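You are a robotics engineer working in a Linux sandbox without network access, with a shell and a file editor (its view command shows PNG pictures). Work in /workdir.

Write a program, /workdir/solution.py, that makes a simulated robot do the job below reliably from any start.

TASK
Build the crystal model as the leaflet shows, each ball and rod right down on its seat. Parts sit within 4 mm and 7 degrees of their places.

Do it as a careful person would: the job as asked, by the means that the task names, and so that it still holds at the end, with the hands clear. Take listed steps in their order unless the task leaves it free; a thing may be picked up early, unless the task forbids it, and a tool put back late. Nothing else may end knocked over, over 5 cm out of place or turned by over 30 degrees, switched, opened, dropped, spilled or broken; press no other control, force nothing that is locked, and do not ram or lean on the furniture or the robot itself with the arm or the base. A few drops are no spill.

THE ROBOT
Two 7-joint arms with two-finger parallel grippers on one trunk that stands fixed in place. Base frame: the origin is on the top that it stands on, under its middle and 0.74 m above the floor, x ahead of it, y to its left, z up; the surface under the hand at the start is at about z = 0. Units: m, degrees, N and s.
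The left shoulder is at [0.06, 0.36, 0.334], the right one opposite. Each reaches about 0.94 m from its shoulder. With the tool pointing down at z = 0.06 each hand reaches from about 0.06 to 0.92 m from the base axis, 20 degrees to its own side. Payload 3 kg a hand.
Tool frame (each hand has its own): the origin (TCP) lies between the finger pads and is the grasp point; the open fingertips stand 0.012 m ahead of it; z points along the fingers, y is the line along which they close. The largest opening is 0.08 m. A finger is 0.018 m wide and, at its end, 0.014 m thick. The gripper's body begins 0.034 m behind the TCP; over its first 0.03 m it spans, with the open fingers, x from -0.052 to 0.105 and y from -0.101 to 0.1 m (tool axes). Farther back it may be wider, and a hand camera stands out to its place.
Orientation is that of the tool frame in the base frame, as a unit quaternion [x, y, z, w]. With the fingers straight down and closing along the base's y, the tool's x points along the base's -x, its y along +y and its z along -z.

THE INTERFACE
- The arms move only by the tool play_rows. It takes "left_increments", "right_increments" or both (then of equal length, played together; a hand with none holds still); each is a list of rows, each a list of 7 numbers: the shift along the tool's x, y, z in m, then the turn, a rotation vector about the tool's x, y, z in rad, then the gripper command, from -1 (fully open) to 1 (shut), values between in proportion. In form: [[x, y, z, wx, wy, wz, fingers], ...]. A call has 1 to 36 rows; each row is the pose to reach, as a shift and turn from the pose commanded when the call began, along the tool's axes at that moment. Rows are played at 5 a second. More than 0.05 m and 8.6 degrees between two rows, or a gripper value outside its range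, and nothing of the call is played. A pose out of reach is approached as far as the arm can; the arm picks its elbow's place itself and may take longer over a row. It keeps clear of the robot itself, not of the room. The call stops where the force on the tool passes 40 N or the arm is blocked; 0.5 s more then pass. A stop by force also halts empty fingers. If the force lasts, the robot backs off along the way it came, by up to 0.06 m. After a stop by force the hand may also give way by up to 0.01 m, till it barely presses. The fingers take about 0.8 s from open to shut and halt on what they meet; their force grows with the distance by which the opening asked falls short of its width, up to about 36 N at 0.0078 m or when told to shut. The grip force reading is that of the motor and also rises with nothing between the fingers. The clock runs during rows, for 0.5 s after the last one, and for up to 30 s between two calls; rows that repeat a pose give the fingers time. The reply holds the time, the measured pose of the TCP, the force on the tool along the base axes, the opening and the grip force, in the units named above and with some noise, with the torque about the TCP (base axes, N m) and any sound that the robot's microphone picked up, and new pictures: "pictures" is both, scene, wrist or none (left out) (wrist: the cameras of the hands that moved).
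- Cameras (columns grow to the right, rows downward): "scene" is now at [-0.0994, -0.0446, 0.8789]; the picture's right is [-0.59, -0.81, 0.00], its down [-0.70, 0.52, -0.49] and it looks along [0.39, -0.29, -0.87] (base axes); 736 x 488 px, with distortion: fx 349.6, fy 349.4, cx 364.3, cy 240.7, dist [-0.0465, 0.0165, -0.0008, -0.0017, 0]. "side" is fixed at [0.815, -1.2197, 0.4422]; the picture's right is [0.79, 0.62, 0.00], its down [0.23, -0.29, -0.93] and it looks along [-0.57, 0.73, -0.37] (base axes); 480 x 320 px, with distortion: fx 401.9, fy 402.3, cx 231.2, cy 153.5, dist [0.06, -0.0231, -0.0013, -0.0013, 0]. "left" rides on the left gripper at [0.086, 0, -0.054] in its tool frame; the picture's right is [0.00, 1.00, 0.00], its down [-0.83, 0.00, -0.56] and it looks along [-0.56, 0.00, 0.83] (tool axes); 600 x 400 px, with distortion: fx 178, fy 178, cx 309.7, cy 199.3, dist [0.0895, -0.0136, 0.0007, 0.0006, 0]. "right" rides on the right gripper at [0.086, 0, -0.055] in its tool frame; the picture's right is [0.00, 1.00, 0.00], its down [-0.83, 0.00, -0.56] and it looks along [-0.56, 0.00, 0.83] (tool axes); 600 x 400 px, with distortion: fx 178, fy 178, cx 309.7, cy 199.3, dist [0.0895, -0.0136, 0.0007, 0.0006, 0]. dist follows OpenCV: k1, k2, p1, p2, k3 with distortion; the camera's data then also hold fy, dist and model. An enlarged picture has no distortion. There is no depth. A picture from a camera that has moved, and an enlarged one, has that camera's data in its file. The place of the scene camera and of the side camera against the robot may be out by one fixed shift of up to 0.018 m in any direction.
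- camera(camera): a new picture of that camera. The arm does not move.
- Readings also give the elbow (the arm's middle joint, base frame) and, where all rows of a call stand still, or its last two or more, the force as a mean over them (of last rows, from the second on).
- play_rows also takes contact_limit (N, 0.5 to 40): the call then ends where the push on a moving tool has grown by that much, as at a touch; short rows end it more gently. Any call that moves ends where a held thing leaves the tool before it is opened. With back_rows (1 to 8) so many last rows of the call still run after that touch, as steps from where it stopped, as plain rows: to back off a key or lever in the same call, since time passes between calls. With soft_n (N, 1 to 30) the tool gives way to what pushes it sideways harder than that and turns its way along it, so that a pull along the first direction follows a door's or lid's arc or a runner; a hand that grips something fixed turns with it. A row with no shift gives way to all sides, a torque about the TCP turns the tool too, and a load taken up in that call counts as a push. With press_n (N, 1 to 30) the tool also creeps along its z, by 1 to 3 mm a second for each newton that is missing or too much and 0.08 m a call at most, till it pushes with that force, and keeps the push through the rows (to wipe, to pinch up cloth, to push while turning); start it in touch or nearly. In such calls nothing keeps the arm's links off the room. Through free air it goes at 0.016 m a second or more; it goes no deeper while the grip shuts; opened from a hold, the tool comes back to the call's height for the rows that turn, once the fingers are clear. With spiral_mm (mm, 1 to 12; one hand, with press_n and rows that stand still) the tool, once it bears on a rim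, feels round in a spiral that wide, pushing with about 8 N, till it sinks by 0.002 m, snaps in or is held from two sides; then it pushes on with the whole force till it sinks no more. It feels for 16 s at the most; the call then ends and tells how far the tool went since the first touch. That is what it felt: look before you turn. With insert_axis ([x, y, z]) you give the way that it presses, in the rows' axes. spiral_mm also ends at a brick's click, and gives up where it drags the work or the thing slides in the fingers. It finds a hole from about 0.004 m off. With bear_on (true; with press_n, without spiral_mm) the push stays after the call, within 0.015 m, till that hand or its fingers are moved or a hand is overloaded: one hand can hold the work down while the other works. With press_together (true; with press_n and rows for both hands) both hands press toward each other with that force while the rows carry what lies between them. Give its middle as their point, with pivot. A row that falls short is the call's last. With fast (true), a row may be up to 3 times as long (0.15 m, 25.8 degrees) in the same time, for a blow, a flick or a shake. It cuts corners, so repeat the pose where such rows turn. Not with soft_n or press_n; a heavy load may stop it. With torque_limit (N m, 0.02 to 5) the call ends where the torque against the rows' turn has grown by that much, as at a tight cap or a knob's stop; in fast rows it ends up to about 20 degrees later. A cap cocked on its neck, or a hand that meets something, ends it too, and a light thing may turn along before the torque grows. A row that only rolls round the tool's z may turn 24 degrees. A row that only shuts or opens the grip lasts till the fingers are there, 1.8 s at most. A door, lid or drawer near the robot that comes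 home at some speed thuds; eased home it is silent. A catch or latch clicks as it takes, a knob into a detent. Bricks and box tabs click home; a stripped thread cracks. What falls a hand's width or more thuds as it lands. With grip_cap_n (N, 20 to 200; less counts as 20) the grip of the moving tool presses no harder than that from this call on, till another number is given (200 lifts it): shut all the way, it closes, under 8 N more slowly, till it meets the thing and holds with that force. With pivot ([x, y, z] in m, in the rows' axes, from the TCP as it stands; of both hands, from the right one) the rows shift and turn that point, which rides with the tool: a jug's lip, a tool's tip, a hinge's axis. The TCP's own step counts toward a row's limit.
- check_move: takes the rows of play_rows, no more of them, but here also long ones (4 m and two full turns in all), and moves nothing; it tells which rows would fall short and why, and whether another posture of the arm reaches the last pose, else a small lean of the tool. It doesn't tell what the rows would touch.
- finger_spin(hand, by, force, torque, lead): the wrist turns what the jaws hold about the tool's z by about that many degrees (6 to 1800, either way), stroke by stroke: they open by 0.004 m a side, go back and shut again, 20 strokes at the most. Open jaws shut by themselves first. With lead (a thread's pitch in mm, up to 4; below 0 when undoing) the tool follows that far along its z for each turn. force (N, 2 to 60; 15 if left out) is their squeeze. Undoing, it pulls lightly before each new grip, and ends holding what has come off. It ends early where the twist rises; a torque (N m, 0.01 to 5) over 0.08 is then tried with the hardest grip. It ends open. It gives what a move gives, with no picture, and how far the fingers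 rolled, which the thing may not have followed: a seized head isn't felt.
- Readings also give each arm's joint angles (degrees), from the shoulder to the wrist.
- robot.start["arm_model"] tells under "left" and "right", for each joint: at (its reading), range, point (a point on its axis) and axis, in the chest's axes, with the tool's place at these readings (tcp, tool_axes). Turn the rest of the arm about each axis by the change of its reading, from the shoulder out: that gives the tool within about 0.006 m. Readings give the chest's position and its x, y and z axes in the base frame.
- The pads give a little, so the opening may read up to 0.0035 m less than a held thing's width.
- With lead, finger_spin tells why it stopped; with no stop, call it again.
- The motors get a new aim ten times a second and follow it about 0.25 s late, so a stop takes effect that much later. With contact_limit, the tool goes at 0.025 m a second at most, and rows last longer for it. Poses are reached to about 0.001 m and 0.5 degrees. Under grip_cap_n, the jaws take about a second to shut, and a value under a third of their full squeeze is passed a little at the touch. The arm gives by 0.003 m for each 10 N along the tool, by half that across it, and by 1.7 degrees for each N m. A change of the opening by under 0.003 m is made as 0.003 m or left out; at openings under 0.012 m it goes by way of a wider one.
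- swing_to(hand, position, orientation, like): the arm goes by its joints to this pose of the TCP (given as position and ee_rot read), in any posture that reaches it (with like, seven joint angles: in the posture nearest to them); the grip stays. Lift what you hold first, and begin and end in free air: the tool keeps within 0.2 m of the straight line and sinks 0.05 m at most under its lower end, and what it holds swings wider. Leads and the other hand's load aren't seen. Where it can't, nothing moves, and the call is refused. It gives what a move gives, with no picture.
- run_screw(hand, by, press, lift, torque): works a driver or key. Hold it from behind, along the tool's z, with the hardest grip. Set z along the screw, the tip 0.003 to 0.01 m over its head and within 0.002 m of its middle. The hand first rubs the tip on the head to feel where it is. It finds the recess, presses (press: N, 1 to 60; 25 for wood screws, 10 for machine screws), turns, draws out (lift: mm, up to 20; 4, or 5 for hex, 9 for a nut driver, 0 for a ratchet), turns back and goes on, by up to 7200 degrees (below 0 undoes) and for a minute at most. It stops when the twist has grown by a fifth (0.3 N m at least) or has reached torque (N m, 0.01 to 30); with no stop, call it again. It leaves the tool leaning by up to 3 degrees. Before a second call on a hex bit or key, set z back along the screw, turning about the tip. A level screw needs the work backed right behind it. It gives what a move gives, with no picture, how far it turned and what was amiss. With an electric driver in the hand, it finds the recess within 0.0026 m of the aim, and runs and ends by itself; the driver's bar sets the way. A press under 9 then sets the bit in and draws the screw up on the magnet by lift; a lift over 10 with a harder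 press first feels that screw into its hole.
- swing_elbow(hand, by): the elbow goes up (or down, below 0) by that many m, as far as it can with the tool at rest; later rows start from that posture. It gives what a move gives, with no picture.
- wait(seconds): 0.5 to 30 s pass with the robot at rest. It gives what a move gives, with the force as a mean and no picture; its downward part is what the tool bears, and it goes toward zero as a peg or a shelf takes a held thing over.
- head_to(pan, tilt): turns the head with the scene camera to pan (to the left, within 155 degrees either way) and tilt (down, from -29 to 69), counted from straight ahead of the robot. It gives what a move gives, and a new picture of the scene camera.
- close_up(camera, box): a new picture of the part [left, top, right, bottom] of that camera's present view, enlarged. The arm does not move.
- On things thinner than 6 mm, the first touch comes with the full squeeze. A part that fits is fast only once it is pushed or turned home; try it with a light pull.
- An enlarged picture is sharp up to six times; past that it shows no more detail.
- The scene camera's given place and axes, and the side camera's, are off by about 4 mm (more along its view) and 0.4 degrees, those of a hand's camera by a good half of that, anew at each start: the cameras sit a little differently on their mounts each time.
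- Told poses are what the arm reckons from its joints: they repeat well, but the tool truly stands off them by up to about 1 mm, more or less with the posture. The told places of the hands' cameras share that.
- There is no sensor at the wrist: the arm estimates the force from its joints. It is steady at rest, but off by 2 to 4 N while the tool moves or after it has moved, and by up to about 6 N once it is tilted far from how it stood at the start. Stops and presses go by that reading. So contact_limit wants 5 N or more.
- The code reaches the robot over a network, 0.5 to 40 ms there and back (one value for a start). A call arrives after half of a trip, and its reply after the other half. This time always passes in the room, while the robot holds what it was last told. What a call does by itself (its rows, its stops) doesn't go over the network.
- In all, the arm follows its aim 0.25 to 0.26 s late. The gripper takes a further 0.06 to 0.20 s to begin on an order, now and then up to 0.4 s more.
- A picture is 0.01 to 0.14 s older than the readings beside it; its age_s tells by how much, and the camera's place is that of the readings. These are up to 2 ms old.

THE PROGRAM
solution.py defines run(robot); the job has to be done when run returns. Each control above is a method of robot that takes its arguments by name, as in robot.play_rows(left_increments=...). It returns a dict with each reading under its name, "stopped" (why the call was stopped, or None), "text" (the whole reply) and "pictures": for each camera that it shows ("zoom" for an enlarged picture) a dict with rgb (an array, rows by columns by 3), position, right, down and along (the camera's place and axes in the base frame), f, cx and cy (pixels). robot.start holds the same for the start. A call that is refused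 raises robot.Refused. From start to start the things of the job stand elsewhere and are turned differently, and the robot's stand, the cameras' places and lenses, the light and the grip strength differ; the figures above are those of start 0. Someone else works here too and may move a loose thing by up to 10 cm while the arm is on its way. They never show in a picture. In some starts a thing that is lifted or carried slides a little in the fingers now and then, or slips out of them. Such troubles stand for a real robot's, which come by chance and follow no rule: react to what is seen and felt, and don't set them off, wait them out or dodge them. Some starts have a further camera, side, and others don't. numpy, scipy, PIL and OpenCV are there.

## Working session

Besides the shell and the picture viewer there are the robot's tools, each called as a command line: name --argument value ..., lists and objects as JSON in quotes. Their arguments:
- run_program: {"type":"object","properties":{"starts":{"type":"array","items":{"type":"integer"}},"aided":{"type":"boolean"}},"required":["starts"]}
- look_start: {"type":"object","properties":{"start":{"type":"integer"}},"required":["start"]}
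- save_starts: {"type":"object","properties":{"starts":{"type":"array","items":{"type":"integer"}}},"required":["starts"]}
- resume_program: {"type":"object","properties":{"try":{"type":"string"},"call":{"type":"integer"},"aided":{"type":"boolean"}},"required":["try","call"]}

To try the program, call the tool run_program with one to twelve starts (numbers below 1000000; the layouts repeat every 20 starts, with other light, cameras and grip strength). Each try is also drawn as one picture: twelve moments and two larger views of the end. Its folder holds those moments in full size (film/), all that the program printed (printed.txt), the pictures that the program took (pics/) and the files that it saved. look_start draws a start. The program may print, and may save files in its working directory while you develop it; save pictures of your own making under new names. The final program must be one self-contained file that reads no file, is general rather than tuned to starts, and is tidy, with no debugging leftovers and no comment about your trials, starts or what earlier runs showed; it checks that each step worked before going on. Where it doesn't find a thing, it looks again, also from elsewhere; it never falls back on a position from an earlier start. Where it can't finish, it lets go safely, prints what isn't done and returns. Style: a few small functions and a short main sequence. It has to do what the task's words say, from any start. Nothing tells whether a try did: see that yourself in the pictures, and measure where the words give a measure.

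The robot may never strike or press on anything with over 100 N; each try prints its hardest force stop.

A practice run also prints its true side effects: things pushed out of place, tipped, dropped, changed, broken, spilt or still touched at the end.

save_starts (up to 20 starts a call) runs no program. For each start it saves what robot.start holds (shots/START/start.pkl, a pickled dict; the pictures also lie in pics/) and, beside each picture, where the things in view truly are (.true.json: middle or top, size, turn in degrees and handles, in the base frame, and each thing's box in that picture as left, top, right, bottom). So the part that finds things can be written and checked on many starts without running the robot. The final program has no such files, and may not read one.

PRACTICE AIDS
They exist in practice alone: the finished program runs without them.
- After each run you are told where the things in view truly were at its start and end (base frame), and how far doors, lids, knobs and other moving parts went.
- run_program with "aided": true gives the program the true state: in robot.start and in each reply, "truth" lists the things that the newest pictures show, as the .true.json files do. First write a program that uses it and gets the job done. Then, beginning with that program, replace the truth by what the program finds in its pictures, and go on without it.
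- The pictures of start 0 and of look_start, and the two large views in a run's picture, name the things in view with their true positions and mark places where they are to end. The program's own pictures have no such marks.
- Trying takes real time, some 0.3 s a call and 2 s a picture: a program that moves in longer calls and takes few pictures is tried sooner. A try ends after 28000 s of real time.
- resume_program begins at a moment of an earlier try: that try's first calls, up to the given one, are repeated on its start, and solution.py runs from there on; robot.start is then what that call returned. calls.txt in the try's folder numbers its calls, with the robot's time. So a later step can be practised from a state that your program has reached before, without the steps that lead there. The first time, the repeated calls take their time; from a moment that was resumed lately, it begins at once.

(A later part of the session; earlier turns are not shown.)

```bash
cd /workdir; cat src/c_find.py
```

```text
# ---------------------------------------------------------------- finding things

AREA = np.array([[0.02, -1.16], [0.66, 0.1]])       # the part of the table that is searched
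CELL = 0.002
WAYS = directions(2)


def contours(mask):
    return cv2.findContours(mask, cv2.RETR_EXTERNAL, cv2.CHAIN_APPROX_NONE)[0]


def ball_sights(view, colour):
    """The direction and angular radius of each round patch of that colour."""
    mask, sights = view.patches(colour), []
    for contour in contours(mask) if colour == 'blue' else ():      # its shaft cuts into the blue ball's patch
        cv2.fillConvexPoly(mask, cv2.convexHull(contour), 1)
    for contour in contours(mask):
        area, rim = cv2.contourArea(contour), view.rays(contour[view.shows(contour, 1)].astype(float))
        if area < 50 or len(rim) < 20:
            continue
        inside = cv2.distanceTransform(cv2.drawContours(0 * mask, [contour], 0, 1, -1), cv2.DIST_L2, 5)
        while inside.max() > max(4, 0.1 * np.sqrt(area)):
            _, size, _, peak = cv2.minMaxLoc(inside)
            cv2.circle(inside, peak, int(1.5 * size), 0, -1)
            way = view.rays(np.array([peak], float))[0]
            radius = np.percentile(angle(rim, way), 100 * min(0.7, 3 * size / len(rim)))
            for slack in (0.3, 0.2, 0.12, 0.08, 0.07, 0.07):
                near = np.abs(angle(rim, way) - radius) < slack * radius
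                if near.sum() > 8:
                    plane = np.linalg.lstsq(rim[near], np.ones(near.sum()), rcond=None)[0]
                    way, radius = unit(plane), np.degrees(np.arccos(min(1 - 1e-9, 1 / norm(plane))))
            sectors = np.unique(np.argmax(rim[near] @ spokes(way, 24).T, axis=1))
            if len(sectors) > 11 and all(angle(way, w) > 0.5 * r for w, r in sights):
                sights.append((way, 1.04 * radius + np.degrees(1 / view.f)))      # a ball's rim mirrors its surroundings
    return sights


def find_balls(views, colour):
    """Where balls of that colour are, each seen in at least two views."""
    shape = SHAPES[colour]
    sights = [(v, way, shape.radius / np.sin(np.radians(radius)))
              for v in views for way, radius in ball_sights(v, colour)]
    if not sights:
        return []
    eyes, ways, ranges = (np.array(column) for column in zip(*[(v.p, way, far) for v, way, far in sights]))
    guesses = []
    for i, j in itertools.combinations(range(len(sights)), 2):
        if norm(eyes[i] - eyes[j]) > 0.03 and angle(ways[i], ways[j]) > 6:
            s, t = np.linalg.lstsq(np.c_[ways[i], -ways[j]], eyes[j] - eyes[i], rcond=None)[0]
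            p = (eyes[i] + s * ways[i] + eyes[j] + t * ways[j]) / 2
            misfit = np.hypot(norm(np.cross(p - eyes, ways)) / 0.004, (norm(p - eyes) / ranges - 1) / 0.11)
            if max(misfit[i], misfit[j]) < 1 and 0.005 < p[2] < 0.215:
                guesses.append((np.maximum(1 - misfit ** 2, 0), p, [i, j]))
    found, free = [], np.ones(len(sights), bool)
    for votes, p, pair in sorted(guesses, key=lambda g: -g[0].sum()):
        if free[pair].all() and all(norm(p - t.p) > 1.5 * shape.radius for t in found):
            free &= votes == 0
            found.append(Thing(colour, p))
    return found


def aloft(points, scene):
    """Which points lie above the table and the plates."""
    plates = [t for t in scene if t.shape.box is not None]
    return np.all([points[:, 2] > -0.003] + [box_distance(t.local(points + 0.003 * UP), t.shape.box) > 0 for t in plates], axis=0)


def shaft_contrast(views, scene, a, b):
    """How plainly both sides of a shaft show, for each pair of end points a and b."""
    points = a[:, None] + np.linspace(0.04, 0.96, 12)[:, None] * (b - a)[:, None]
    total, count = 0, 4
    for view in views:
        side = 0.005 * unit(np.cross((b - a)[:, None], points - view.p))
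        left, right = view.project(points + side)[0], view.project(points - side)[0]
        width, normal = norm(left - right), unit(left - right)
        seen = view.cover(scene)(None, points) & (norm(left[:, :1] - left[:, -1:]) > 2 * width)
        span = np.maximum(0.12 * width, 1.2)[..., None]
        plain = np.sqrt(view.contrast(left, normal, span) * view.contrast(right, normal, span))
        total, count = total + np.sum(seen * plain, axis=1), count + seen.sum(axis=1)
    return total / count


def aim_stem(part, views, scene, ways):
    """The rod turned about its ball to those of these ways that the views bear out best."""
    scene, guesses = scene + [Thing(part.shape.colour, part.p)], []
    merit = np.mean([shaft_contrast(views, scene, part.p + low * ways, part.p + high * ways)
                     for low, high in part.shape.stems], axis=0)
    for _ in range(5):
        way = ways[merit.argmax()]
        merit[angle(ways, way) < 5] = -1
        guesses.append(part.turned(align(part.axis, way)))
    return guesses


def streak_rods(view, views, scene):
    """Corner rods that would explain the plainest straight streaks of a view, each after how well it would."""
    lines = cv2.createLineSegmentDetector().detect(np.uint8(view.root.mean(axis=2) * 16))[0]
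    ends = np.zeros((0, 2, 2)) if lines is None else lines.reshape(-1, 2, 2)
    rays = view.rays(ends[norm(ends[:, 0] - ends[:, 1]) > view.f / 30].reshape(-1, 2)).reshape(-1, 2, 3)
    across = unit(np.cross(rays[:, :1], rays[:, 1:])) * 0.005 / view.p[2]
    rays = np.vstack([rays + k * across for k in np.linspace(-1.2, 1.2, 9)])
    rays = rays[np.all(rays[..., 2] < -0.3, axis=1)]
    if not len(rays):
        return

    def reach(ray, z):
        return view.p + ray * (z - view.p[2]) / ray[..., 2:]

    merit = shaft_contrast([view], scene, reach(rays[:, 0], 0.03), reach(rays[:, 1], 0.03))
    heights = np.array(list(itertools.product(np.arange(0.005, 0.16, 0.004), repeat=2)))
    for _ in range(8):
        pair = rays[merit.argmax()]
        merit[angle(rays, pair).max(axis=1) < 2.5] = -1
        a, b = reach(pair[0], heights[:, :1]), reach(pair[1], heights[:, 1:])
        likely = (np.abs(norm(a - b) - 0.085) < 0.055) & (heights.min(axis=1) < 0.08) & aloft(a, scene) & aloft(b, scene)
        if likely.any():
            plain = shaft_contrast(views, scene, a[likely], b[likely])
            a, b = a[likely][plain.argmax()], b[likely][plain.argmax()]
            yield plain.max(), Thing('corner rod', (a + b) / 2, align(UP, (a - b) * np.sign(a[2] - b[2] + 1e-9)))


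def find_shafts(views, scene):
    """What may be corner rods that lie or lean anywhere, each after its share of outline; the likeliest first."""
    def free(rod, others):
        return all(distance(rod, thing) > -0.003 for thing in others)

    found = []
    for _, rod in sorted((g for view in views for g in streak_rods(view, views, scene)), key=lambda g: -g[0]):
        slid = [rod.moved(slide * rod.axis) for slide in np.arange(-0.04, 0.041, 0.008)]
        if len(found) < 7 and free(rod, [other for _, other in found]):
            shares = [(fit([t], views, scene + [t], 0.004, 3, 0.004), t) for t in slid if free(t, scene)]
            found += sorted((pair for pair in shares if free(pair[1], scene)), key=lambda pair: -pair[0])[:1]
    return sorted(found, key=lambda pair: -pair[0])


def bore_contrast(part, views, scene, ways):
    """How plainly the mouth of a ball's bore shows, for each of these ways that the bore may run."""
    total, count, around, colour = 0, 0.7, spokes(ways, 8), part.shape.colour
    for view in views:
        glow = view.log[..., 1 if colour == 'green' else 0] + 0.7 * view.tint(colour)
        facing = ways @ unit(view.p - part.p)
        mouth = part.p + 0.0158 * np.sign(facing)[:, None] * ways
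        seen = np.clip((np.abs(facing) - 0.3) / 0.3, 0, 1) * view.cover(scene + [part])(part, mouth)
        inner, outer = (view.sample(glow, view.project(mouth[:, None] + r * around)[0]) for r in (0.0022, 0.0058))
        darker = np.clip(np.sort(outer - inner, axis=1)[:, :6], -0.5, 0.8).mean(axis=1)
        total, count = total + seen * darker, count + seen
    return total / count


def aim_bore(part, views, scene, ways):
    """The ball turned to the one of these ways in which its bore shows best, and how well it does."""
    merit = bore_contrast(part, views, scene, ways)
    return part.turned(align(part.axis, ways[merit.argmax()])), merit.max()


def identify(ball, views, scene):
    """The part that a coloured ball belongs to, as it lies among the other things of the scene; or None."""
    if fit([ball], views, scene + [ball], 0.003, 0) < 0.3:
        return None
    upright = Thing({'green': 'green ball', 'red': 'red ball', 'blue': 'centre rod'}[ball.kind], ball.p)
    if not upright.shape.stems:
        bored, plain = aim_bore(upright, views, scene, WAYS[WAYS[:, 2] >= 0])
        if plain > 0.15 or ball.kind == 'green':
            part = upright if angle(bored.axis, UP) < 12 else bored
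            fit([part], views, scene + [part], 0.002, 4 * (part is bored))
            return part
        upright.kind = 'stemmed ball'
    tips = ball.p - upright.shape.foot * WAYS
    resting = aloft(tips, scene) & (tips[:, 2] < 0.065) & (WAYS[:, 2] > (-0.3 if ball.kind == 'red' else 0))
    guesses = aim_stem(upright, views, scene, WAYS[resting]) if resting.any() else []
    shares = {guess: fit([guess], views, scene + [guess], 0.002, 4) for guess in guesses}
    if tips[0, 2] > -0.004:
        shares[upright] = fit([upright], views, scene + [upright], 0.002, 0) + 0.08
    return max(shares, key=shares.get, default=None)


def plan_edges(views, z, tone):
    """The edges of that tone as they lie in the level plane at height z: a map of capped gradients."""
    x, y = (np.arange(low, high, CELL) for low, high in AREA.T)
    grid = np.stack([*np.meshgrid(x, y), np.full((len(y), len(x)), z)], axis=-1)
    total, count = 0, 0.5
    for view in views:
        uv = view.project(grid)[0]
        plan = cv2.GaussianBlur(view.sample(view.tint(tone), uv), (0, 0), 0.8)
        slope = np.dstack(np.gradient(plan)[::-1])
        seen = view.shows(uv, 6)[..., None]
        total, count = total + seen * slope / (norm(slope)[..., None] + 0.03), count + seen
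    return (total / count).astype('f4')


def square_guesses(edges, rectangles, count=3):
    """The best places and turns for nested rectangles (half length, half width, 1 if the tone lies inside else -1)."""
    half = int(max(np.hypot(x, y) for x, y, _ in rectangles) / CELL) + 2
    padded = cv2.copyMakeBorder(edges, half, half, half, half, cv2.BORDER_CONSTANT)
    best, yaws = np.zeros(edges.shape[:2]), np.zeros(edges.shape[:2])
    for yaw in np.arange(0, 90 if rectangles[0][0] == rectangles[0][1] else 180, 2.0):
        template, R = np.zeros((2 * half + 1, 2 * half + 1, 2), 'f4'), turn('z', yaw)[:2, :2]
        for x, y, sign in rectangles:
            corners = np.array([(-x, -y), (x, -y), (x, y), (-x, y)]) @ R.T / CELL + half
            for a, b in zip(corners, np.roll(corners, -1, axis=0)):
                u, v = np.round(np.linspace(a, b, 200)).astype(int).T
                template[v, u] = sign * unit(b - a)[::-1] * [-1, 1]
        merit = cv2.matchTemplate(padded, template, cv2.TM_CCORR) / np.sum(template ** 2)
        best, yaws = np.maximum(best, merit), np.where(merit > best, yaw, yaws)
    for _ in range(count):
        _, _, _, (u, v) = cv2.minMaxLoc(best)
        yield AREA[0] + CELL * np.array([u, v]), yaws[v, u]
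        cv2.circle(best, (u, v), 4, 0, -1)


def find_square(views, kind, scene, known=None):
    """Find the base, the rack or the tray, first where it is known to have stood; or None."""
    def match(plate):
        return fit([plate], views, scene, (0.004, 0.004, 0.0007), (0, 0, 2), 0.005)

    if known and match(known) > 0.5:
        return known
    rim, tone, _ = SHAPES[kind].marks[0]
    guesses = [Thing(kind, np.r_[xy, 0], turn('z', (yaw + 90) % 180 - 90))
               for xy, yaw in square_guesses(plan_edges(views, rim[2, 2], tone), [(*rim[2, :2], 1)])]
    shares = {guess: match(guess) for guess in guesses + [known] * bool(known)}
    return max((guess for guess in shares if shares[guess] > 0.35), key=shares.get, default=None)


def find_frame(views, scene):
    """Find the frame on its rails, or else lying level or aslant at another height; or None."""
    found = []
    for z in (0.021, 0.004, 0.012, 0.03, 0.04, 0.05, 0.135, 0.15, 0.16, 0.17, 0.18):
        for xy, yaw in square_guesses(plan_edges(views, z + 0.002, 'dark'), [(0.074, 0.074, 1), (0.066, 0.066, -1)], 2):
            frame = Thing('frame', np.r_[xy, z], turn('z', yaw))
            tilt = 5 if found else 0.05
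            share = [fit([frame], views, scene, (0.004, 0.004, tilt / 500), (tilt, tilt, 2), r) for r in (0.008, 0.003)][-1]
            if share > (0.75 if found else 0.6):
                return frame
            found.append((share, frame))
    share, frame = max(found, key=lambda pair: pair[0])
    return frame if share > 0.5 else None
```

```bash
cd /workdir; cat src/d_arm.py src/e_plan.py
```

```text
# ---------------------------------------------------------------- the arm

SHOULDER = np.array([0.06, -0.36, 0.0])
DOWN = turn('y', 180)
WRIST = 0.207                   # from the TCP back to the wrist


class Trouble(Exception):
    """A step did not go as planned."""


def tool(yaw, tilt=0.0):
    """The fingers point down, then lean by tilt with the camera's side up."""
    return turn('z', yaw) @ DOWN @ turn('y', tilt)


def raised(pose, height):
    return pose[0] + height * UP, pose[1]


def radius(p):
    """The distance from the arm's column."""
    return norm((p - SHOULDER)[..., :2])


def wrist_yaw(p, R):
    """How far the hand is turned about the upright against its bearing from the arm's column."""
    upright = R @ DOWN.T
    yaw = np.arctan2(upright[..., 1, 0] - upright[..., 0, 1], upright[..., 0, 0] + upright[..., 1, 1])
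    return (np.degrees(yaw) - heading(p - SHOULDER) + 135) % 360 - 135


def posture(p, R):
    """A pose as its distance and bearing from the arm's column, its height, its yaw against that bearing, and its lean."""
    bearing, yaw = heading(p - SHOULDER), wrist_yaw(p, R)
    return np.r_[radius(p), bearing, p[2], yaw, Rot.from_matrix(turn('z', -bearing - yaw) @ R @ DOWN.T).as_rotvec()]


def sweep(start, goal):
    """Poses from one pose to another, well round the column and within the wrist's travel."""
    a, b = posture(*start), posture(*goal)
    first, last = (radius(p - WRIST * R[:, 2]) for p, R in (start, goal))
    count = int(max(norm(goal[0] - start[0]) / 0.03, abs(b[1] + b[3] - a[1] - a[3]) / 12, norm(b[4:] - a[4:]) / 0.2))
    poses = []
    for k, (r, bearing, z, yaw, *lean) in enumerate(np.linspace(a, b, count + 2)):
        R, out = turn('z', bearing + yaw) @ Rot.from_rotvec(lean).as_matrix() @ DOWN, turn('z', bearing)[:, 0]
        p, least = SHOULDER + r * out + z * UP, min(0.34, first + 0.02 * k, last + 0.02 * (count + 1 - k))
        poses.append((p + out * max(0.0, least - radius(p - WRIST * R[:, 2])), R))
    return poses


def in_steps(poses, step):
    """The way from the first pose through the others, by at most that step and 7 degrees at a time."""
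    steps = []
    for (p0, R0), (p1, R1) in zip(poses, poses[1:]):
        spin = Rot.from_matrix(R0.T @ R1).as_rotvec()
        shares = np.linspace(0, 1, int(max(norm(p1 - p0) / step, np.degrees(norm(spin)) / 7)) + 2)[1:, None]
        steps += zip(p0 + shares * (p1 - p0), R0 @ Rot.from_rotvec(shares * spin).as_matrix())
    return steps


HUB = np.array([0.46, -0.53, 0.38]), tool(0, 19)        # in free air; here the arm changes its posture


class Linkage:
    """Foresees the postures of the arm, which follows its tool with the least motion of its joints."""

    def __init__(self, start):
        model, chest = start['arm_model']['right'], np.array(start['chest axes'])
        self.zero, self.limits = np.radians(model['at']), np.radians(model['range']).T
        self.points = start['chest position'] + np.vstack([model['point'], model['tcp']]) @ chest
        self.axes, self.R = model['axis'] @ chest, (model['tool_axes'] @ chest).T
        self.postures = np.radians([(-23 - roll, -5, roll, 118, 0, 86, -23) for roll in range(-60, 61, 15)])
        for _ in range(6):
            self.postures = self.step(self.postures, *HUB)[0]

    def step(self, q, p, R):
        """Move each row of joint angles toward a pose; also returns how tight it was for the arm."""
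        turns = [Rot.from_rotvec(np.outer(a, axis)).as_matrix() for a, axis in zip((q - self.zero).T, self.axes)]
        frames = np.array(list(itertools.accumulate(turns, np.matmul)))
        links, axes = (np.einsum('jnab,jb->jna', frames, v) for v in (np.diff(self.points, axis=0), self.axes))
        levers = np.cumsum(links[::-1], axis=0)[::-1]
        J = np.dstack([np.cross(axes, levers), axes]).transpose(1, 2, 0)
        way = np.c_[p - self.points[0] - levers[0], Rot.from_matrix(R @ (frames[-1] @ self.R).swapaxes(1, 2)).as_rotvec()]
        free = np.ones(q.shape, bool)
        for _ in range(2):
            JT = J.swapaxes(1, 2) * free[..., None]
            wish = q + (JT @ np.linalg.solve(J @ JT + 2e-5 * np.eye(6), way[..., None]))[..., 0]
            moved = np.clip(wish, *self.limits)
            free &= moved == wish
        left = way - np.einsum('nij,nj->ni', J, moved - q)
        elbow, wrist = self.points[0] + links[:3].sum(axis=0), links[:5].sum(axis=0)
        astray = box_distance(elbow, ((-0.06, -1, 0.44), (1, -0.2, 1)))
        folded = np.maximum(0.185 - np.minimum(norm(wrist - 0.07 * axes[1]), norm(wrist + 0.07 * axes[1])), 0)
        return moved, norm(np.c_[astray / 0.04, folded / 0.013, left[:, :3] / 0.002, left[:, 3:] / 0.013])

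    def hardship(self, q, poses):
        """For each posture to start from, how hard the way through the poses is. It is infinite where a joint runs out,
        the wrist comes near the shoulder, or the elbow near the wall behind, the trunk or the things on the table."""
        worst, travel = np.zeros(len(q)), 0
        for pose in in_steps(poses, 0.015):
            before, (q, tight) = q, self.step(q, *pose)
            worst, travel = np.maximum(worst, tight), travel + norm(q - before)
        return np.where(worst < 1.6, 2 * worst ** 2 + 0.1 * travel, np.inf)


class Arm:
    """The right arm with its camera, and what it holds (in the tool's axes)."""

    def __init__(self, robot):
        self.robot, self.state, self.linkage = robot, robot.start, Linkage(robot.start)
        self.opening, self.load, self.mount = 0.08, None, np.zeros(6)
        self.lens = robot.start['pictures'].get('right') or robot.camera(camera='right')['pictures']['right']
        self.eye = Thing('camera', *camera_pose(self.lens)).seen_from(*self.pose)

    @property
    def pose(self):
        return np.array(self.state['right_position']), Rot.from_quat(self.state['right_ee_rot']).as_matrix()

    @property
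    def gap(self):
        return self.state['right_finger_gap']

    def held(self):
        return [self.load.moved(*self.pose)] if self.load else []

    def note(self, reply):
        """Take in the readings after a move."""
        self.state = reply
        if self.load and self.gap < 0.4 * self.load.shape.width:
            kind, self.load = self.load.kind, None
            raise Trouble(f'the {kind} slipped out of the fingers')

    def rows(self, poses):
        p0, R0 = self.pose
        fingers = float(np.clip(1 - self.opening / 0.04, -1, 1))
        return [[*((p - p0) @ R0).tolist(), *Rot.from_matrix(R0.T @ R).as_rotvec().tolist(), fingers] for p, R in poses]

    def play(self, poses, **limits):
        self.note(self.robot.play_rows(right_increments=self.rows(poses), **limits))

    def follow(self, poses, step=0.04, **limits):
        """Go through the poses, by at most step a row, and come to rest; returns why it was stopped, if it was."""
        steps = in_steps([self.pose, *poses, poses[-1]], step)
        while steps:
            turned = np.array([norm(row[3:6]) for row in self.rows(steps[:36])])
            count = int(np.argmax(np.r_[turned > 2.8, True]))
            self.play(steps[:count], **limits)
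            if self.state['stopped']:
                return self.state['stopped']
            p, R = steps[count - 1]
            if 'out of reach' in self.state['text'] and norm(self.pose[0] - p) + 0.1 * norm((self.pose[1] - R).ravel()) > 0.005:
                raise Trouble('a pose was out of reach')
            steps = steps[count:]
        return None

    def move(self, poses, step=0.04, **limits):
        stopped = self.follow(poses, step, **limits)
        if stopped:
            raise Trouble(f'a move was stopped: {stopped}')

    def hardship(self, poses):
        return self.linkage.hardship(np.radians([self.state['right_joint angles']]), [self.pose] + poses)[0]

    def reaches(self, poses):
        """Whether the arm can go through these poses from where it is."""
        keys = [poses[i] for i in np.unique(np.linspace(0, len(poses) - 1, 36).round().astype(int))]
        try:
            return 'every row is in reach' in self.robot.check_move(right_increments=self.rows(keys))['text']
        except self.robot.Refused:
            return False

    def swing(self, joints):
        """Take up another posture at the hub."""
        with suppress(self.robot.Refused):
            self.note(self.robot.swing_to(hand='right', position=HUB[0].tolist(), like=np.degrees(joints).tolist(),
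                                          orientation=Rot.from_matrix(HUB[1]).as_quat().tolist()))

    def grip(self, opening):
        self.opening = opening
        self.play([self.pose] * 2)

    def picture(self, box, in_the_way=()):
        p, R = self.pose
        fingers = [p + block(*corners) @ R.T for corners in hand_boxes(self.gap)[:5]]
        fingers += [thing.at(cloud) for thing in in_the_way for cloud, _ in thing.shape.solids]
        reply = self.robot.close_up(camera='right', box=[int(edge) for edge in box])
        return View(reply['pictures']['zoom'], self.mount, fingers)

    def look(self, points, margin=6):
        """An enlarged picture of the part of the camera's view that holds these points."""
        q = self.eye.moved(*self.pose).local(points)
        xy = np.clip(q[:, :2] / np.maximum(q[:, 2:], 0.01), -1.5, 1.5)
        squared, k = np.sum(xy ** 2, axis=1, keepdims=True), self.lens.get('dist', (0, 0))
        uv = self.lens['f'] * xy * (1 + k[0] * squared + k[1] * squared ** 2) + [self.lens['cx'], self.lens['cy']]
        size = np.array(self.lens['rgb'].shape[1::-1])
        low, high = np.clip(uv.min(axis=0) - margin, 0, size), np.clip(uv.max(axis=0) + margin, 0, size)
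        half = size * np.clip(np.max((high - low) / size), 1 / 6, 1) / 2
        middle = np.clip((low + high) / 2, half, size - half)
        return self.picture([*(middle - half), *(middle + half)])

    def viewpoint(self, target, yaw, tilt, distance):
        """The pose from which the camera has the target a little above the middle of its picture."""
        R = tool(yaw, tilt)
        return target - R @ (self.eye.p + distance * self.eye.R @ unit(np.array([0, -0.4, 1]))), R


# ---------------------------------------------------------------- choosing grips and ways

OPENING = {'green ball': 0.05, 'red ball': 0.048, 'stemmed ball': 0.048, 'centre rod': 0.024, 'corner rod': 0.024,
           'frame': 0.02}


def clearance(P, R, gap, things, load=None):
    """For each pose, the room that the gripper and its load have among the things; flat tops count 2 mm more."""
    boxes, spheres = hand_boxes(gap), np.vstack([np.zeros((0, 4))] + [t.beads() for t in things])
    spheres = spheres[box_distance(spheres[:, :3], (P.min(axis=0), P.max(axis=0))) < 0.33]
    local = spheres[:, :3] @ R - P[:, None] @ R
    pose, sphere = np.nonzero((np.abs(local[..., 0] - 0.025) < 0.13) & (np.abs(local[..., 1]) < 0.15) & (local[..., 2] < 0.06))
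    room = np.full(len(P), 0.04)
    np.minimum.at(room, pose, np.min([box_distance(local[pose, sphere], box) for box in boxes], axis=0) - spheres[sphere, 3])
    own = np.vstack([np.c_[block(*box), np.full(8, -0.002)] for box in boxes] + ([load.beads()] if load else []))
    for bead in load.beads()[::2] if load else ():
        room = np.minimum(room, np.min(norm(local - bead[:3]) - spheres[:, 3], axis=1, initial=1) - bead[3])
    points = P[:, None] + own[:, :3] @ R.transpose(0, 2, 1)
    heights = [points[..., 2]] + [box_distance(t.local(points), t.shape.box) for t in things if t.shape.box is not None]
    return np.minimum(room, np.min(np.array(heights) - own[:, 3], axis=(0, 2)))


def strain(P, R):
    """How awkward each pose is for the arm: 0 for an easy one, infinite beyond its travel."""
    wrist, yaw = radius(P - WRIST * R[..., 2]), wrist_yaw(P, R)
    cost = (np.maximum(0.3 - wrist, 0) / 0.03) ** 2 + (np.maximum(wrist - 0.68, 0) / 0.05) ** 2 + ((yaw - 40) / 150) ** 4
    possible = (wrist > 0.262) & (yaw > -98) & (yaw < 178) & (R[:, 2, 2] < 0.3) & (np.abs(R[:, 2, 1]) < 0.55)
    return np.where(possible, cost + 3 * np.abs(R[:, 2, 1]), np.inf)


def hand_poses(load, part, things):
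    """The poses that have the load where that part is and can be reached from above, each after its cost."""
    if part.kind == 'frame':
        turns = part.R @ turn('z', np.arange(0, 360, 90)[:, None])
    else:
        slant = turn('z', heading(part.axis)) @ turn('y', angle(part.axis, UP))
        turns = slant @ turn('z', np.arange(0, 360, 10)[:, None])
    if part.kind != 'stemmed ball' and part.axis[2] < 0.9:      # either end can be its top
        turns = np.vstack([turns, turns @ turn('x', 180)])
    R = turns @ load.R.T
    P = part.p - R @ load.p
    cost = strain(P, R)
    P, R, cost = P[cost < np.inf], R[cost < np.inf], cost[cost < np.inf]

    def room(among, lifts):
        stack = np.vstack([P + lift * UP for lift in lifts]), np.vstack([R] * len(lifts))
        return clearance(*stack, OPENING[part.kind], among).reshape(len(lifts), -1).min(axis=0)

    if not len(P):
        return []
    free = room([t for t in things if t is not part], (0, 0.02, 0.05))
    cost += 3 * (np.maximum(0.014 - free, 0) / 0.01) ** 2 + 5 * (free < 0.004)
    good = (free > 0.002) & (room([part], (0.006, 0.012, 0.02, 0.03)) > 0.001)
    return [(cost[i], (P[i], R[i])) for i in np.argsort(cost) if good[i]]


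def holds(kind):
    """The ways in which the fingers can hold a part of that kind, as its poses in the tool's axes."""
    shape, part = SHAPES[kind], Thing(kind, np.zeros(3))
    spots, tilts, rolls, depths = [(0, 0, shape.hold)], range(-72, 100, 6), (0, -10, 10, -18, 18), (0.003, 0.008)
    if shape.hold:
        rolls, depths = [0], [0.003, 0.007]
    if kind == 'frame':
        spots, tilts, rolls, depths = [(0, 0.07, 0), (0, -0.07, 0)], (0, 8, 15, 28), [0], (0.003, 0.0095)
    turns = [tool(0, tilt) @ turn('x', roll) for tilt in tilts for roll in rolls]
    return [part.seen_from(spot - depth * R[:, 2], R) for R in turns for spot in spots for depth in depths]


def awkwardness(load):
    """A hold is the worse the more the hand leans, the shallower it is and the less of the load the camera sees."""
    cost = (angle(load.axis, -UP) / 60) ** 2 + 0.3 * (load.axis[0] < -0.1)
    cost += 0.5 * (load.at([0, 0, load.shape.hold])[2] > 0.006)
    if load.shape.stems:
        tilt = np.degrees(np.arctan2(load.axis[0], -load.axis[2]))
        cost += np.clip((tilt - 19) / 8, 0, 2) ** 2
    return cost


def yaw_cost(a, b):
    return abs(wrist_yaw(*a) - wrist_yaw(*b)) / 400


def transfers(parts, goal, things):
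    """Plans (cost, part, grip, load, placing) to bring a part to the goal; parts maps each to a cost of its own."""
    fixed = [t for t in things if t not in parts or norm(t.p - goal.p) > 0.12]
    options = [(load, hand_poses(load, goal, fixed)[:3]) for load in holds(goal.kind)]
    options = sorted((o for o in options if o[1]), key=lambda o: awkwardness(o[0]) + o[1][0][0])
    plans, counts = [], dict.fromkeys(parts, 0)
    for (load, placings), part in itertools.product(options, parts):
        if counts[part] < 14:
            grips = hand_poses(load, part, things)[:3]
            counts[part] += bool(grips)
            plans += [(parts[part] + awkwardness(load) + a + b + yaw_cost(grip, placing), part, grip, load, placing)
                      for a, grip in grips for b, placing in placings]
    return sorted(plans, key=lambda plan: plan[0])


def ranked(options, toil):
    """Options, each led by its cost, in the order of that plus their toil, which is only worked out as far as needed."""
    waiting = []
    for option in sorted(options, key=lambda option: option[0]):
        waiting = sorted(waiting + [(option[0] + toil(*option), option)], key=lambda pair: pair[0])
        while waiting and waiting[0][0] < option[0] + 1.2:
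            yield waiting.pop(0)[1]
    yield from (option for total, option in waiting if total < np.inf)


def seat_pose(load, goal, R):
    """The pose of the hand, turned as little as can be from R, that has its load at the goal."""
    R = align(R @ load.axis, goal.axis) @ R
    if load.kind == 'frame':
        R = turn('z', (heading(goal.R[:, 0]) - heading(R @ load.R[:, 0]) + 45) % 90 - 45) @ R
    return goal.p - R @ load.p, R


def route(start, goal, gap, things, load=None):
    """Poses that lead straight up from the start, across as low as leaves room, and straight down to the goal."""
    P, R = map(np.array, zip(*sweep(start, goal)))
    while P[:, 2].min() < 0.42 and clearance(P, R, gap, things, load).min() < 0.028:
        P[:, 2] = np.maximum(P[:, 2], P[:, 2].min() + 0.015)
    across = list(zip(P, R))
    return across[:1] + across + across[-1:] + [goal]
```

```bash
cd /workdir; cat src/f_job.py
```

```text
# ---------------------------------------------------------------- the bench


@dataclass
class Bench:
    """What is known of the table: the plates, the loose parts and the parts on their seats."""
    arm: Arm
    plates: dict = field(default_factory=dict)
    loose: list = field(default_factory=list)
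    built: dict = field(default_factory=dict)
    filled: set = field(default_factory=set)        # every seat that has had its part
    failures: int = 0                               # with the part that is in the fingers

    @property
    def things(self):
        return [*self.plates.values(), *self.built.values(), *self.loose]

    def goal(self, seat):
        return Thing(seat.kind, self.plates[seat.plate].at(seat.spot), self.plates[seat.plate].R)

    def next_seats(self):
        """The empty seats of the first unfinished step; the nearest, where the arm needs most room, comes first."""
        empty = next(filter(None, ([seat for seat in step if seat not in self.built] for step in LEAFLET)), [])
        return sorted(empty, key=lambda seat: radius(self.goal(seat).p))

    def spare_seats(self, kinds):
        free = [seat for seat in SPARE if seat.kind in kinds and all(distance(self.goal(seat), t) > 0.003 for t in self.loose)]
        return sorted(free, key=lambda seat: -radius(self.goal(seat).p))[:3]

    def route(self, start, goal, load, without=None):
        gap = max(self.arm.opening, self.arm.gap)
        return route(start, goal, gap, [t for t in self.things if t is not without], load)

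    def toil(self, pose, load, without=None):
        """How hard it is for the arm, in its best posture, to get to a pose and away again."""
        way, linkage = [HUB] + self.route(HUB, pose, load, without), self.arm.linkage
        return linkage.hardship(linkage.postures, way + way[::-1]).min()


def go(bench, goal, work=(), part=None, load=None):
    """Travel to the goal, in a posture in which the arm can go through the poses of its work there and leave again,
    maybe with a part as its new load. Returns whether there was such a way."""
    arm = bench.arm
    onward = [*work, goal] + bench.route(goal, HUB, load or arm.load, part)
    direct = arm.hardship(bench.route(arm.pose, goal, arm.load) + onward)
    fresh = arm.linkage.hardship(arm.linkage.postures, [HUB] + bench.route(HUB, goal, arm.load) + onward)
    step = 0.03 if arm.load else 0.045
    if direct > fresh.min() + 0.8:
        arm.move(bench.route(arm.pose, HUB, arm.load), step)
        arm.swing(arm.linkage.postures[fresh.argmin()])
    way = bench.route(arm.pose, goal, arm.load)
    if arm.hardship(way + onward) == np.inf or not arm.reaches(way + [*work] * 3):
        return False
    arm.move(way, step)
    return True


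def visit(bench, poses):
    """Bring the hand to each of these poses that is free and in reach, from the nearer end of the row."""
    arm = bench.arm
    for p, R in min(poses, poses[::-1], key=lambda row: norm(row[0][0] - arm.pose[0])):
        if clearance(p[None], R[None], arm.gap, bench.things, arm.load)[0] > 0.02 and go(bench, (p, R)):
            yield


def look_round(bench, thing, margin):
    """Enlarged pictures of a thing from three sides."""
    arm, bearing = bench.arm, heading(thing.p - SHOULDER)
    poses = [arm.viewpoint(thing.p, bearing + yaw, tilt, 0.4) for yaw, tilt in ((-65, 30), (0, 40), (75, 30))]
    return [arm.look(extent(thing, margin)) for _ in visit(bench, poses)]


def overview(bench, spread, jitter):
    """Pictures of the whole work area from above, from a zigzag of places that widens with the spread."""
    arm, middle = bench.arm, bench.plates['base'].p[0] if bench.plates else 0.32
    row = np.linspace(-0.95, -0.13, 5) if spread % 2 else np.linspace(-1.02, 0, 6)
    poses = [arm.viewpoint(np.array([middle - 0.055, y + jitter, 0]), 0, 19 - 4.5 * spread * (-1) ** i, 0.46)
             for i, y in enumerate(row)]
    return [arm.picture((170, top, 430, top + 173), arm.held()) for _ in visit(bench, poses) for top in (0, 85)]


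def second_look(bench, part):
    """A part that isn't upright, as enlarged pictures show it; or None."""
    views, others = look_round(bench, part, 0.025), [t for t in bench.things if t is not part]
    if len(views) < 2:
        return part
    if part.shape.radius:
        return identify(Thing(part.shape.colour, part.p), views, others)
    return next((rod for share, rod in find_shafts(views, others) if share > 0.65), None)


def calibrate(bench, views):
    """Find how the camera sits on the hand, from views of the base from several sides."""
    base = find_square(views, 'base', [])
    if not base:
        raise Trouble('the base was not found')
    views = look_round(bench, base, 0.012) + views
    for reach in (0.006, 0.002):
        fit([base], views, [base], (0.005, 0.005, 0.001), (0, 0, 2), reach, mount=bench.arm.mount)


def standing_rods(bench, views):
    """The corner rods that stand in the rack or on a seat that still counts as empty."""
    places = [bench.goal(seat) for seat in SPARE + bench.next_seats() if seat.kind == 'corner rod']
    shares = {rod: fit([rod], views, bench.things + [rod], (0.001, 0.001, 0.0005), 0, 0.002)
              for rod in places if all(distance(rod, t) > 0 for t in bench.loose)}
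    return sorted((rod for rod in shares if shares[rod] > 0.5), key=shares.get, reverse=True)[:missing(bench, 'corner rod')]


def missing(bench, kind):
    """How many parts of that kind are not accounted for."""
    wanted = sum(seat.kind == kind for step in LEAFLET for seat in step)
    return wanted - sum(t.kind == kind for t in bench.things + bench.arm.held())


def leaflet_wall(tray):
    """The leaflet leans back behind the tray; this slab stands in front of wherever it may be."""
    R, foot = turn('y', 68), np.array([tray.at(tray.shape.marks[0][0])[:, 0].min() - 0.015, -0.75, 0])
    return Thing('leaflet', foot - R @ [0.14, 0, 0.1], R)


def find_plates(bench, views, scene):
    plates = {kind: find_square(views, kind, scene, bench.plates.get(kind)) for kind in ('base', 'rack', 'tray')}
    for kind, plate in plates.items():
        if not plate:
            raise Trouble(f'the {kind} was not found')
    if bench.plates:
        quarters = np.round((heading(bench.plates['base'].R[:, 0]) - heading(plates['base'].R[:, 0])) / 90)
        plates['base'].R = plates['base'].R @ turn('z', 90 * quarters)
    bench.plates = dict(plates, leaflet=leaflet_wall(plates['tray']))


def take_stock(bench, views):
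    """Work out from these views where everything is, and which of the seated parts are still on their seats."""
    def unseated(parts):
        return [b for b in balls if all(norm(b.p - t.p) > 0.012 for t in parts if t.shape.radius)]

    def present(part):
        found = any(norm(b.p - part.p) < 0.003 for b in balls)
        return found or fit([part], views, scene, 0.001, 0.5) > 0.3

    balls = [ball for colour in CHROMA for ball in find_balls(views, colour)]
    find_plates(bench, views, [*bench.built.values(), *unseated(bench.built.values())])
    seated = {seat: bench.goal(seat) for seat in bench.filled}
    scene = [*bench.plates.values(), *seated.values(), *unseated(seated.values())]
    bench.built = {seat: bench.goal(seat) for seat, part in seated.items() if present(part)}
    bench.loose = unseated(bench.built.values())
    bench.loose = list(filter(None, [identify(b, views, [t for t in bench.things if t is not b]) for b in bench.loose]))
    if missing(bench, 'frame'):
        bench.loose += filter(None, [find_frame(views, bench.things)])
    bench.loose += standing_rods(bench, views)


def survey(bench, attempt):
    """Look over the table, from more and more places till all parts are accounted for."""
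    views = []
    for spread in (1, 2, 3):
        views += overview(bench, spread, 0.02 * ((attempt + 1) % 3 - 1))
        if len(views) < 6:
            raise Trouble('the arm could not look over the table')
        if not bench.arm.mount.any():
            calibrate(bench, views)
        take_stock(bench, views)
        if not any(missing(bench, kind) for kind in OPENING):
            break
    askew = [t for t in bench.loose if t.shape.radius and t.axis[2] < 0.9999]
    bench.loose = list(filter(None, [second_look(bench, t) if t in askew else t for t in bench.loose]))
    for _, rod in find_shafts(views, bench.things)[:4] if missing(bench, 'corner rod') > 0 else ():
        if missing(bench, 'corner rod') > 0:
            bench.loose += filter(None, [second_look(bench, rod)])


# ---------------------------------------------------------------- looking closely

def close_ups(arm, thing):
    """Enlarged pictures of a part: of its ball, its ends or its eyes."""
    shape = thing.shape
    heights = [0] * bool(shape.radius) + [0.014 - shape.foot] * bool(shape.stems) + [shape.foot - 0.01] * bool(shape.hold)
    spots = [((0, 0, z), 0.021) for z in heights] or [((*at, 0), 0.035) for at in CORNERS]
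    return [arm.look(thing.at(spot) + r * WAYS) for spot, r in spots]


def spot_part(bench, part):
    """Look again where a loose part lies."""
    before, level = part.copy(), part.axis[2] > 0.9999 and part.kind != 'frame'
    share = fit([part], close_ups(bench.arm, part), bench.things, (0.002, 0.002, 0.0007), 0.3 if level else 3)
    if share < 0.4 or norm(part.p - before.p) > 0.007:
        raise Trouble(f'the {part.kind} is not where it was')


def slips(bench, part, views):
    """Guesses at how a part may lie after it has slid or swung in the fingers."""
    p, R = bench.arm.pose
    if part.shape.width < 0.02:
        shifts = ([-s * part.axis for s in np.arange(-0.012, 0.037, 0.006)] if part.shape.hold else
                  [R @ (x, 0, z) for x in np.arange(-0.024, 0.025, 0.008) for z in (0, 0.005)])
        return [part.moved(shift).seen_from(p, R).moved(p, R @ turn('y', pitch))
                for shift in shifts for pitch in range(-24, 25, 8)]
    ball = Thing(part.shape.colour, part.p)
    fit([ball], views, bench.things + [ball], 0.005, 0, 0.008)
    part, ways = Thing(part.kind, ball.p, part.R), WAYS[angle(WAYS, part.axis) < 50]
    if part.shape.stems:
        return aim_stem(part, views, bench.things, ways)
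    return [aim_bore(part, views, bench.things, ways)[0]] + [part.turned(R @ turn('y', a) @ R.T) for a in range(-45, 46, 10)]


def spot_load(bench):
    """Look how the part lies in the fingers; where it isn't as expected, search for it."""
    arm = bench.arm

    def match(part, views, slack=1):
        share = fit([part], views, bench.things + [part], slack * np.array([0.0012, 0.0007, 0.0012]),
                    slack * np.array([1.5, 2, 1.5]), 0.003 + 0.001 * slack, arm.pose[1])
        if part.shape.stems or not part.shape.radius:
            return share
        return share - 0.3 + np.clip(bore_contrast(part, views, bench.things, part.axis[None])[0], 0, 0.3)

    part, = arm.held()
    merit = match(part, close_ups(arm, part))
    if merit < 0.75:
        views = [arm.look(extent(part, 0.025))]
        other = max(slips(bench, arm.held()[0], views), key=lambda guess: match(guess, views, 3))
        other_merit = match(other, close_ups(arm, other), 2)
        if other_merit > merit + 0.1:
            part, merit = other, other_merit
    if merit < 0.35:
        raise Trouble(f'the {part.kind} was not made out in the fingers')
    arm.load = part.seen_from(*arm.pose)


def spot_seat(bench, seat):
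    """Look again where the seat's plate stands with all that is on it, most closely at the seat."""
    arm, goal, plate = bench.arm, bench.goal(seat), bench.plates[seat.plate]
    socket, before = goal.p - (goal.shape.foot - seat.depth) * UP, plate.p
    views = [arm.look(extent(plate)), arm.look(socket + block([-0.03] * 3, [0.03, 0.03, 0.01]))]
    body = [plate] + [part for other, part in bench.built.items() if other.plate == seat.plate]
    share = fit(body, views, bench.things + arm.held(), (0.002, 0.002, 0.0007), (0, 0, 0.7))
    if share < 0.4 or norm(plate.p - before) > 0.006:
        raise Trouble(f'the {plate.kind} is not where it was')
    if goal.shape.stems:
        fit(body, views[1:], bench.things + arm.held(), (0.001, 0.001, 0), 0, 0.0015, near=socket)


# ---------------------------------------------------------------- taking and seating a part

def urgency(bench, part):
    """A cost for each part: those that have strayed onto the base go first, then those that crowd the frame."""
    on_base = np.abs(bench.plates['base'].local(part.p)[:2]).max() < 0.12
    return -10 * on_base + sum(30 * norm(part.p - t.p) for t in bench.loose if t.kind == 'frame' and not part.shape.stems)


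def reach_for(bench, targets):
    """Bring the open hand above a part that can go to the first of these seats; returns it, its grip and the load."""
    def toil(_, part, grip, load, placing):
        return bench.toil(grip, load, part) + bench.toil(placing, load, part)

    for seat in targets:
        parts = {t: urgency(bench, t) for t in bench.loose if t.kind == seat.kind}
        bench.arm.opening = OPENING[seat.kind]
        for _, part, grip, load, _ in ranked(transfers(parts, bench.goal(seat), bench.things)[:150:3], toil):
            above = raised(grip, max(extent(part, 0.035)[:, 2].max() - grip[0][2], 0.05))
            if go(bench, above, [grip], part, load):
                return part, grip, load
    raise Trouble(f'no {targets[0].kind} was found that can be brought to its seat')


def take(bench, targets):
    """Pick up a part for one of these seats."""
    arm = bench.arm
    part, grip, load = reach_for(bench, targets)
    hand, planned = Thing('hand', *grip).seen_from(part.p, part.R), load.moved(*grip).seen_from(part.p, part.R)
    spot_part(bench, part)
    hand = hand.moved(part.p, part.R)
    arm.move([raised((hand.p, hand.R), 0.025)], 0.02)
    arm.move([(hand.p, hand.R)], 0.005, contact_limit=10)
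    arm.grip(0)
    if abs(arm.gap + 0.0015 - part.shape.width) > 0.003:
        raise Trouble(f'the fingers missed the {part.kind}')
    bench.loose.remove(part)
    bench.failures = 0
    arm.load = planned.moved(part.p, part.R).seen_from(*arm.pose)
    arm.load.p[1] = load.p[1]
    arm.move([raised(arm.pose, 0.012), raised(arm.pose, 0.05)], 0.012)


def carry(bench, targets):
    """Bring the load to above the first of these seats that it can get to; returns that seat."""
    arm = bench.arm
    spot_load(bench)
    for seat in (seat for seat in targets if seat.kind == arm.load.kind):
        options = [(cost + yaw_cost(pose, arm.pose), pose) for cost, pose in hand_poses(arm.load, bench.goal(seat), bench.things)]
        for _, pose in ranked(options, lambda _, pose: bench.toil(pose, arm.load)):
            if go(bench, raised(pose, seat.depth + 0.04), [pose]):
                return seat
    raise Trouble(f'the {arm.load.kind} cannot be brought to a seat as it is held')


def line_up(bench, seat, nudge):
    """Bring the load to just above its seat by sight, nudged toward the camera; returns the pose that seats it."""
    arm = bench.arm
    for height in (0.012, 0.003):
        spot_load(bench)
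        if angle(arm.held()[0].axis, UP) > 8:
            raise Trouble(f'the {seat.kind} has swung in the fingers')
        spot_seat(bench, seat)
        p, R = seat_pose(arm.load, bench.goal(seat), arm.pose[1])
        if clearance(p[None], R[None], OPENING[seat.kind], bench.things)[0] < 0:
            raise Trouble(f'there is no room to seat the {seat.kind} as it is held')
        pose = p + nudge * unit(R @ arm.eye.p * [1, 1, 0]), R
        arm.move([raised(pose, seat.depth + height + 0.005), raised(pose, seat.depth + height)], 0.005, contact_limit=14)
    return pose


def press_home(bench, seat, pose):
    """Lower the load till it bears firmly; returns how far short of its seat it then is."""
    arm = bench.arm
    for limit in (12, 24):
        if not arm.follow([raised(pose, -0.01)], 0.003, contact_limit=limit):
            return np.inf
        short = arm.pose[0][2] - pose[0][2]
        if not 0.002 < short < seat.depth - 0.003:
            break
    if short < 0.005:
        spot_load(bench)
        part, = arm.held()
        short = max(norm(part.p - bench.goal(seat).p), angle(part.axis, UP) / 2000)
    return short


def put(bench, seat):
    """Put the load on its seat, let it go and see that it sits there."""
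    arm, side = bench.arm, 1
    for nudge in (0, 0.0015, -0.0015, 0.003, -0.003):
        pose = line_up(bench, seat, side * nudge)
        short = press_home(bench, seat, pose)
        if short < 0.0035:
            break
        if not nudge and short < seat.depth:
            side = -1
        arm.move([raised(arm.pose, 0.012), raised(pose, seat.depth + 0.025)], 0.008)
    else:
        raise Trouble(f'the {seat.kind} did not go onto its seat')
    arm.load, part = None, bench.goal(seat)
    bench.loose.append(part)
    arm.grip(OPENING[seat.kind])
    arm.move([raised(arm.pose, 0.01), raised(arm.pose, 0.06)], 0.015)
    share = fit([part], close_ups(arm, part), bench.things, (0.001, 0.001, 0.002), 1.5)
    if share < 0.45 or norm(part.p - bench.goal(seat).p) > 0.0035:
        raise Trouble(f'the {seat.kind} does not sit on its seat')
    if seat in SPARE:
        raise Trouble(f'the {seat.kind} had to be set down on the way')
    bench.loose.remove(part)
    bench.built[seat] = bench.goal(seat)
    bench.filled.add(seat)


def set_down(bench):
    """Lay the load down at a free spot, best between the tray's rails, where nothing rolls away."""
    arm, tray = bench.arm, bench.plates['tray']
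    others = [t for t in bench.things if t is not tray]
    spots = [tray.at((x, y, TRAY_TOP)) for y in (0, 0.09, -0.09) for x in (-0.03, -0.08, 0.02, 0.07)]
    for spot, yaw in itertools.product(spots, (0, 90, -60, 150)):
        R = tool(heading(spot - SHOULDER) + yaw)
        spheres = arm.load.moved(np.zeros(3), R).beads()
        p = spot - [*spheres[:, :2].mean(axis=0), min(-0.012, np.min(spheres[:, 2] - spheres[:, 3]))]
        if clearance(p[None], R[None], 0.05, others, arm.load)[0] > 0.004 and go(bench, (p + 0.04 * UP, R), [(p, R)]):
            arm.follow([(p - 0.005 * UP, R)], 0.004, contact_limit=8)
            kind, arm.load = arm.load.kind, None
            raise Trouble(f'the {kind} had to be laid down on the way')
    raise Trouble(f'no free spot was found for the {arm.load.kind}')


# ---------------------------------------------------------------- the job

def park_left_arm(robot):
    p, R = np.array(robot.start['left_position']), Rot.from_quat(robot.start['left_ee_rot']).as_matrix()
    way = (np.array([0.45, 0.3, 0.35]) - p) @ R
    n = int(norm(way) / 0.04) + 1
    robot.play_rows(left_increments=[[*(way * k / n).tolist(), 0, 0, 0, -1] for k in range(1, n + 1)])


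def build(bench):
    """Fill the empty seats in the leaflet's order. A part that keeps failing as it is held is put by and taken anew."""
    arm = bench.arm
    while empty := bench.next_seats():
        spare = bench.spare_seats({thing.kind for thing in empty + arm.held()})
        if not arm.load:
            take(bench, empty + spare)
        if bench.failures > 1 + bool(spare):
            set_down(bench)
        put(bench, carry(bench, spare if bench.failures > 1 else empty + spare))


def back_off(arm):
    """Get clear of the work after a trouble."""
    with suppress(Trouble):
        if not arm.load:
            arm.grip(max(arm.gap + 0.008, 0.024))
        p, R = arm.pose
        ways = (in_steps([(p, R), (p + 0.06 * UP + out * unit(p - SHOULDER) * [1, 1, 0], R)], 0.015) for out in (0, 0.015, 0.03, 0.06))
        for way in itertools.islice(filter(arm.reaches, ways), 1):
            arm.follow(way)


def run(robot):
    park_left_arm(robot)
    bench = Bench(Arm(robot))
    for attempt in range(20):
        try:
            survey(bench, attempt)
            if not bench.next_seats():
                print('The model is built.')
                return
            build(bench)
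        except Trouble as trouble:
            print(f'Looking again: {trouble}.')
            bench.failures += 1
            back_off(bench.arm)
    if bench.arm.load:
        with suppress(Trouble):
            set_down(bench)
        back_off(bench.arm)
    print('Not on its seat:', ', '.join(seat.kind for step in LEAFLET for seat in step if seat not in bench.built))
```

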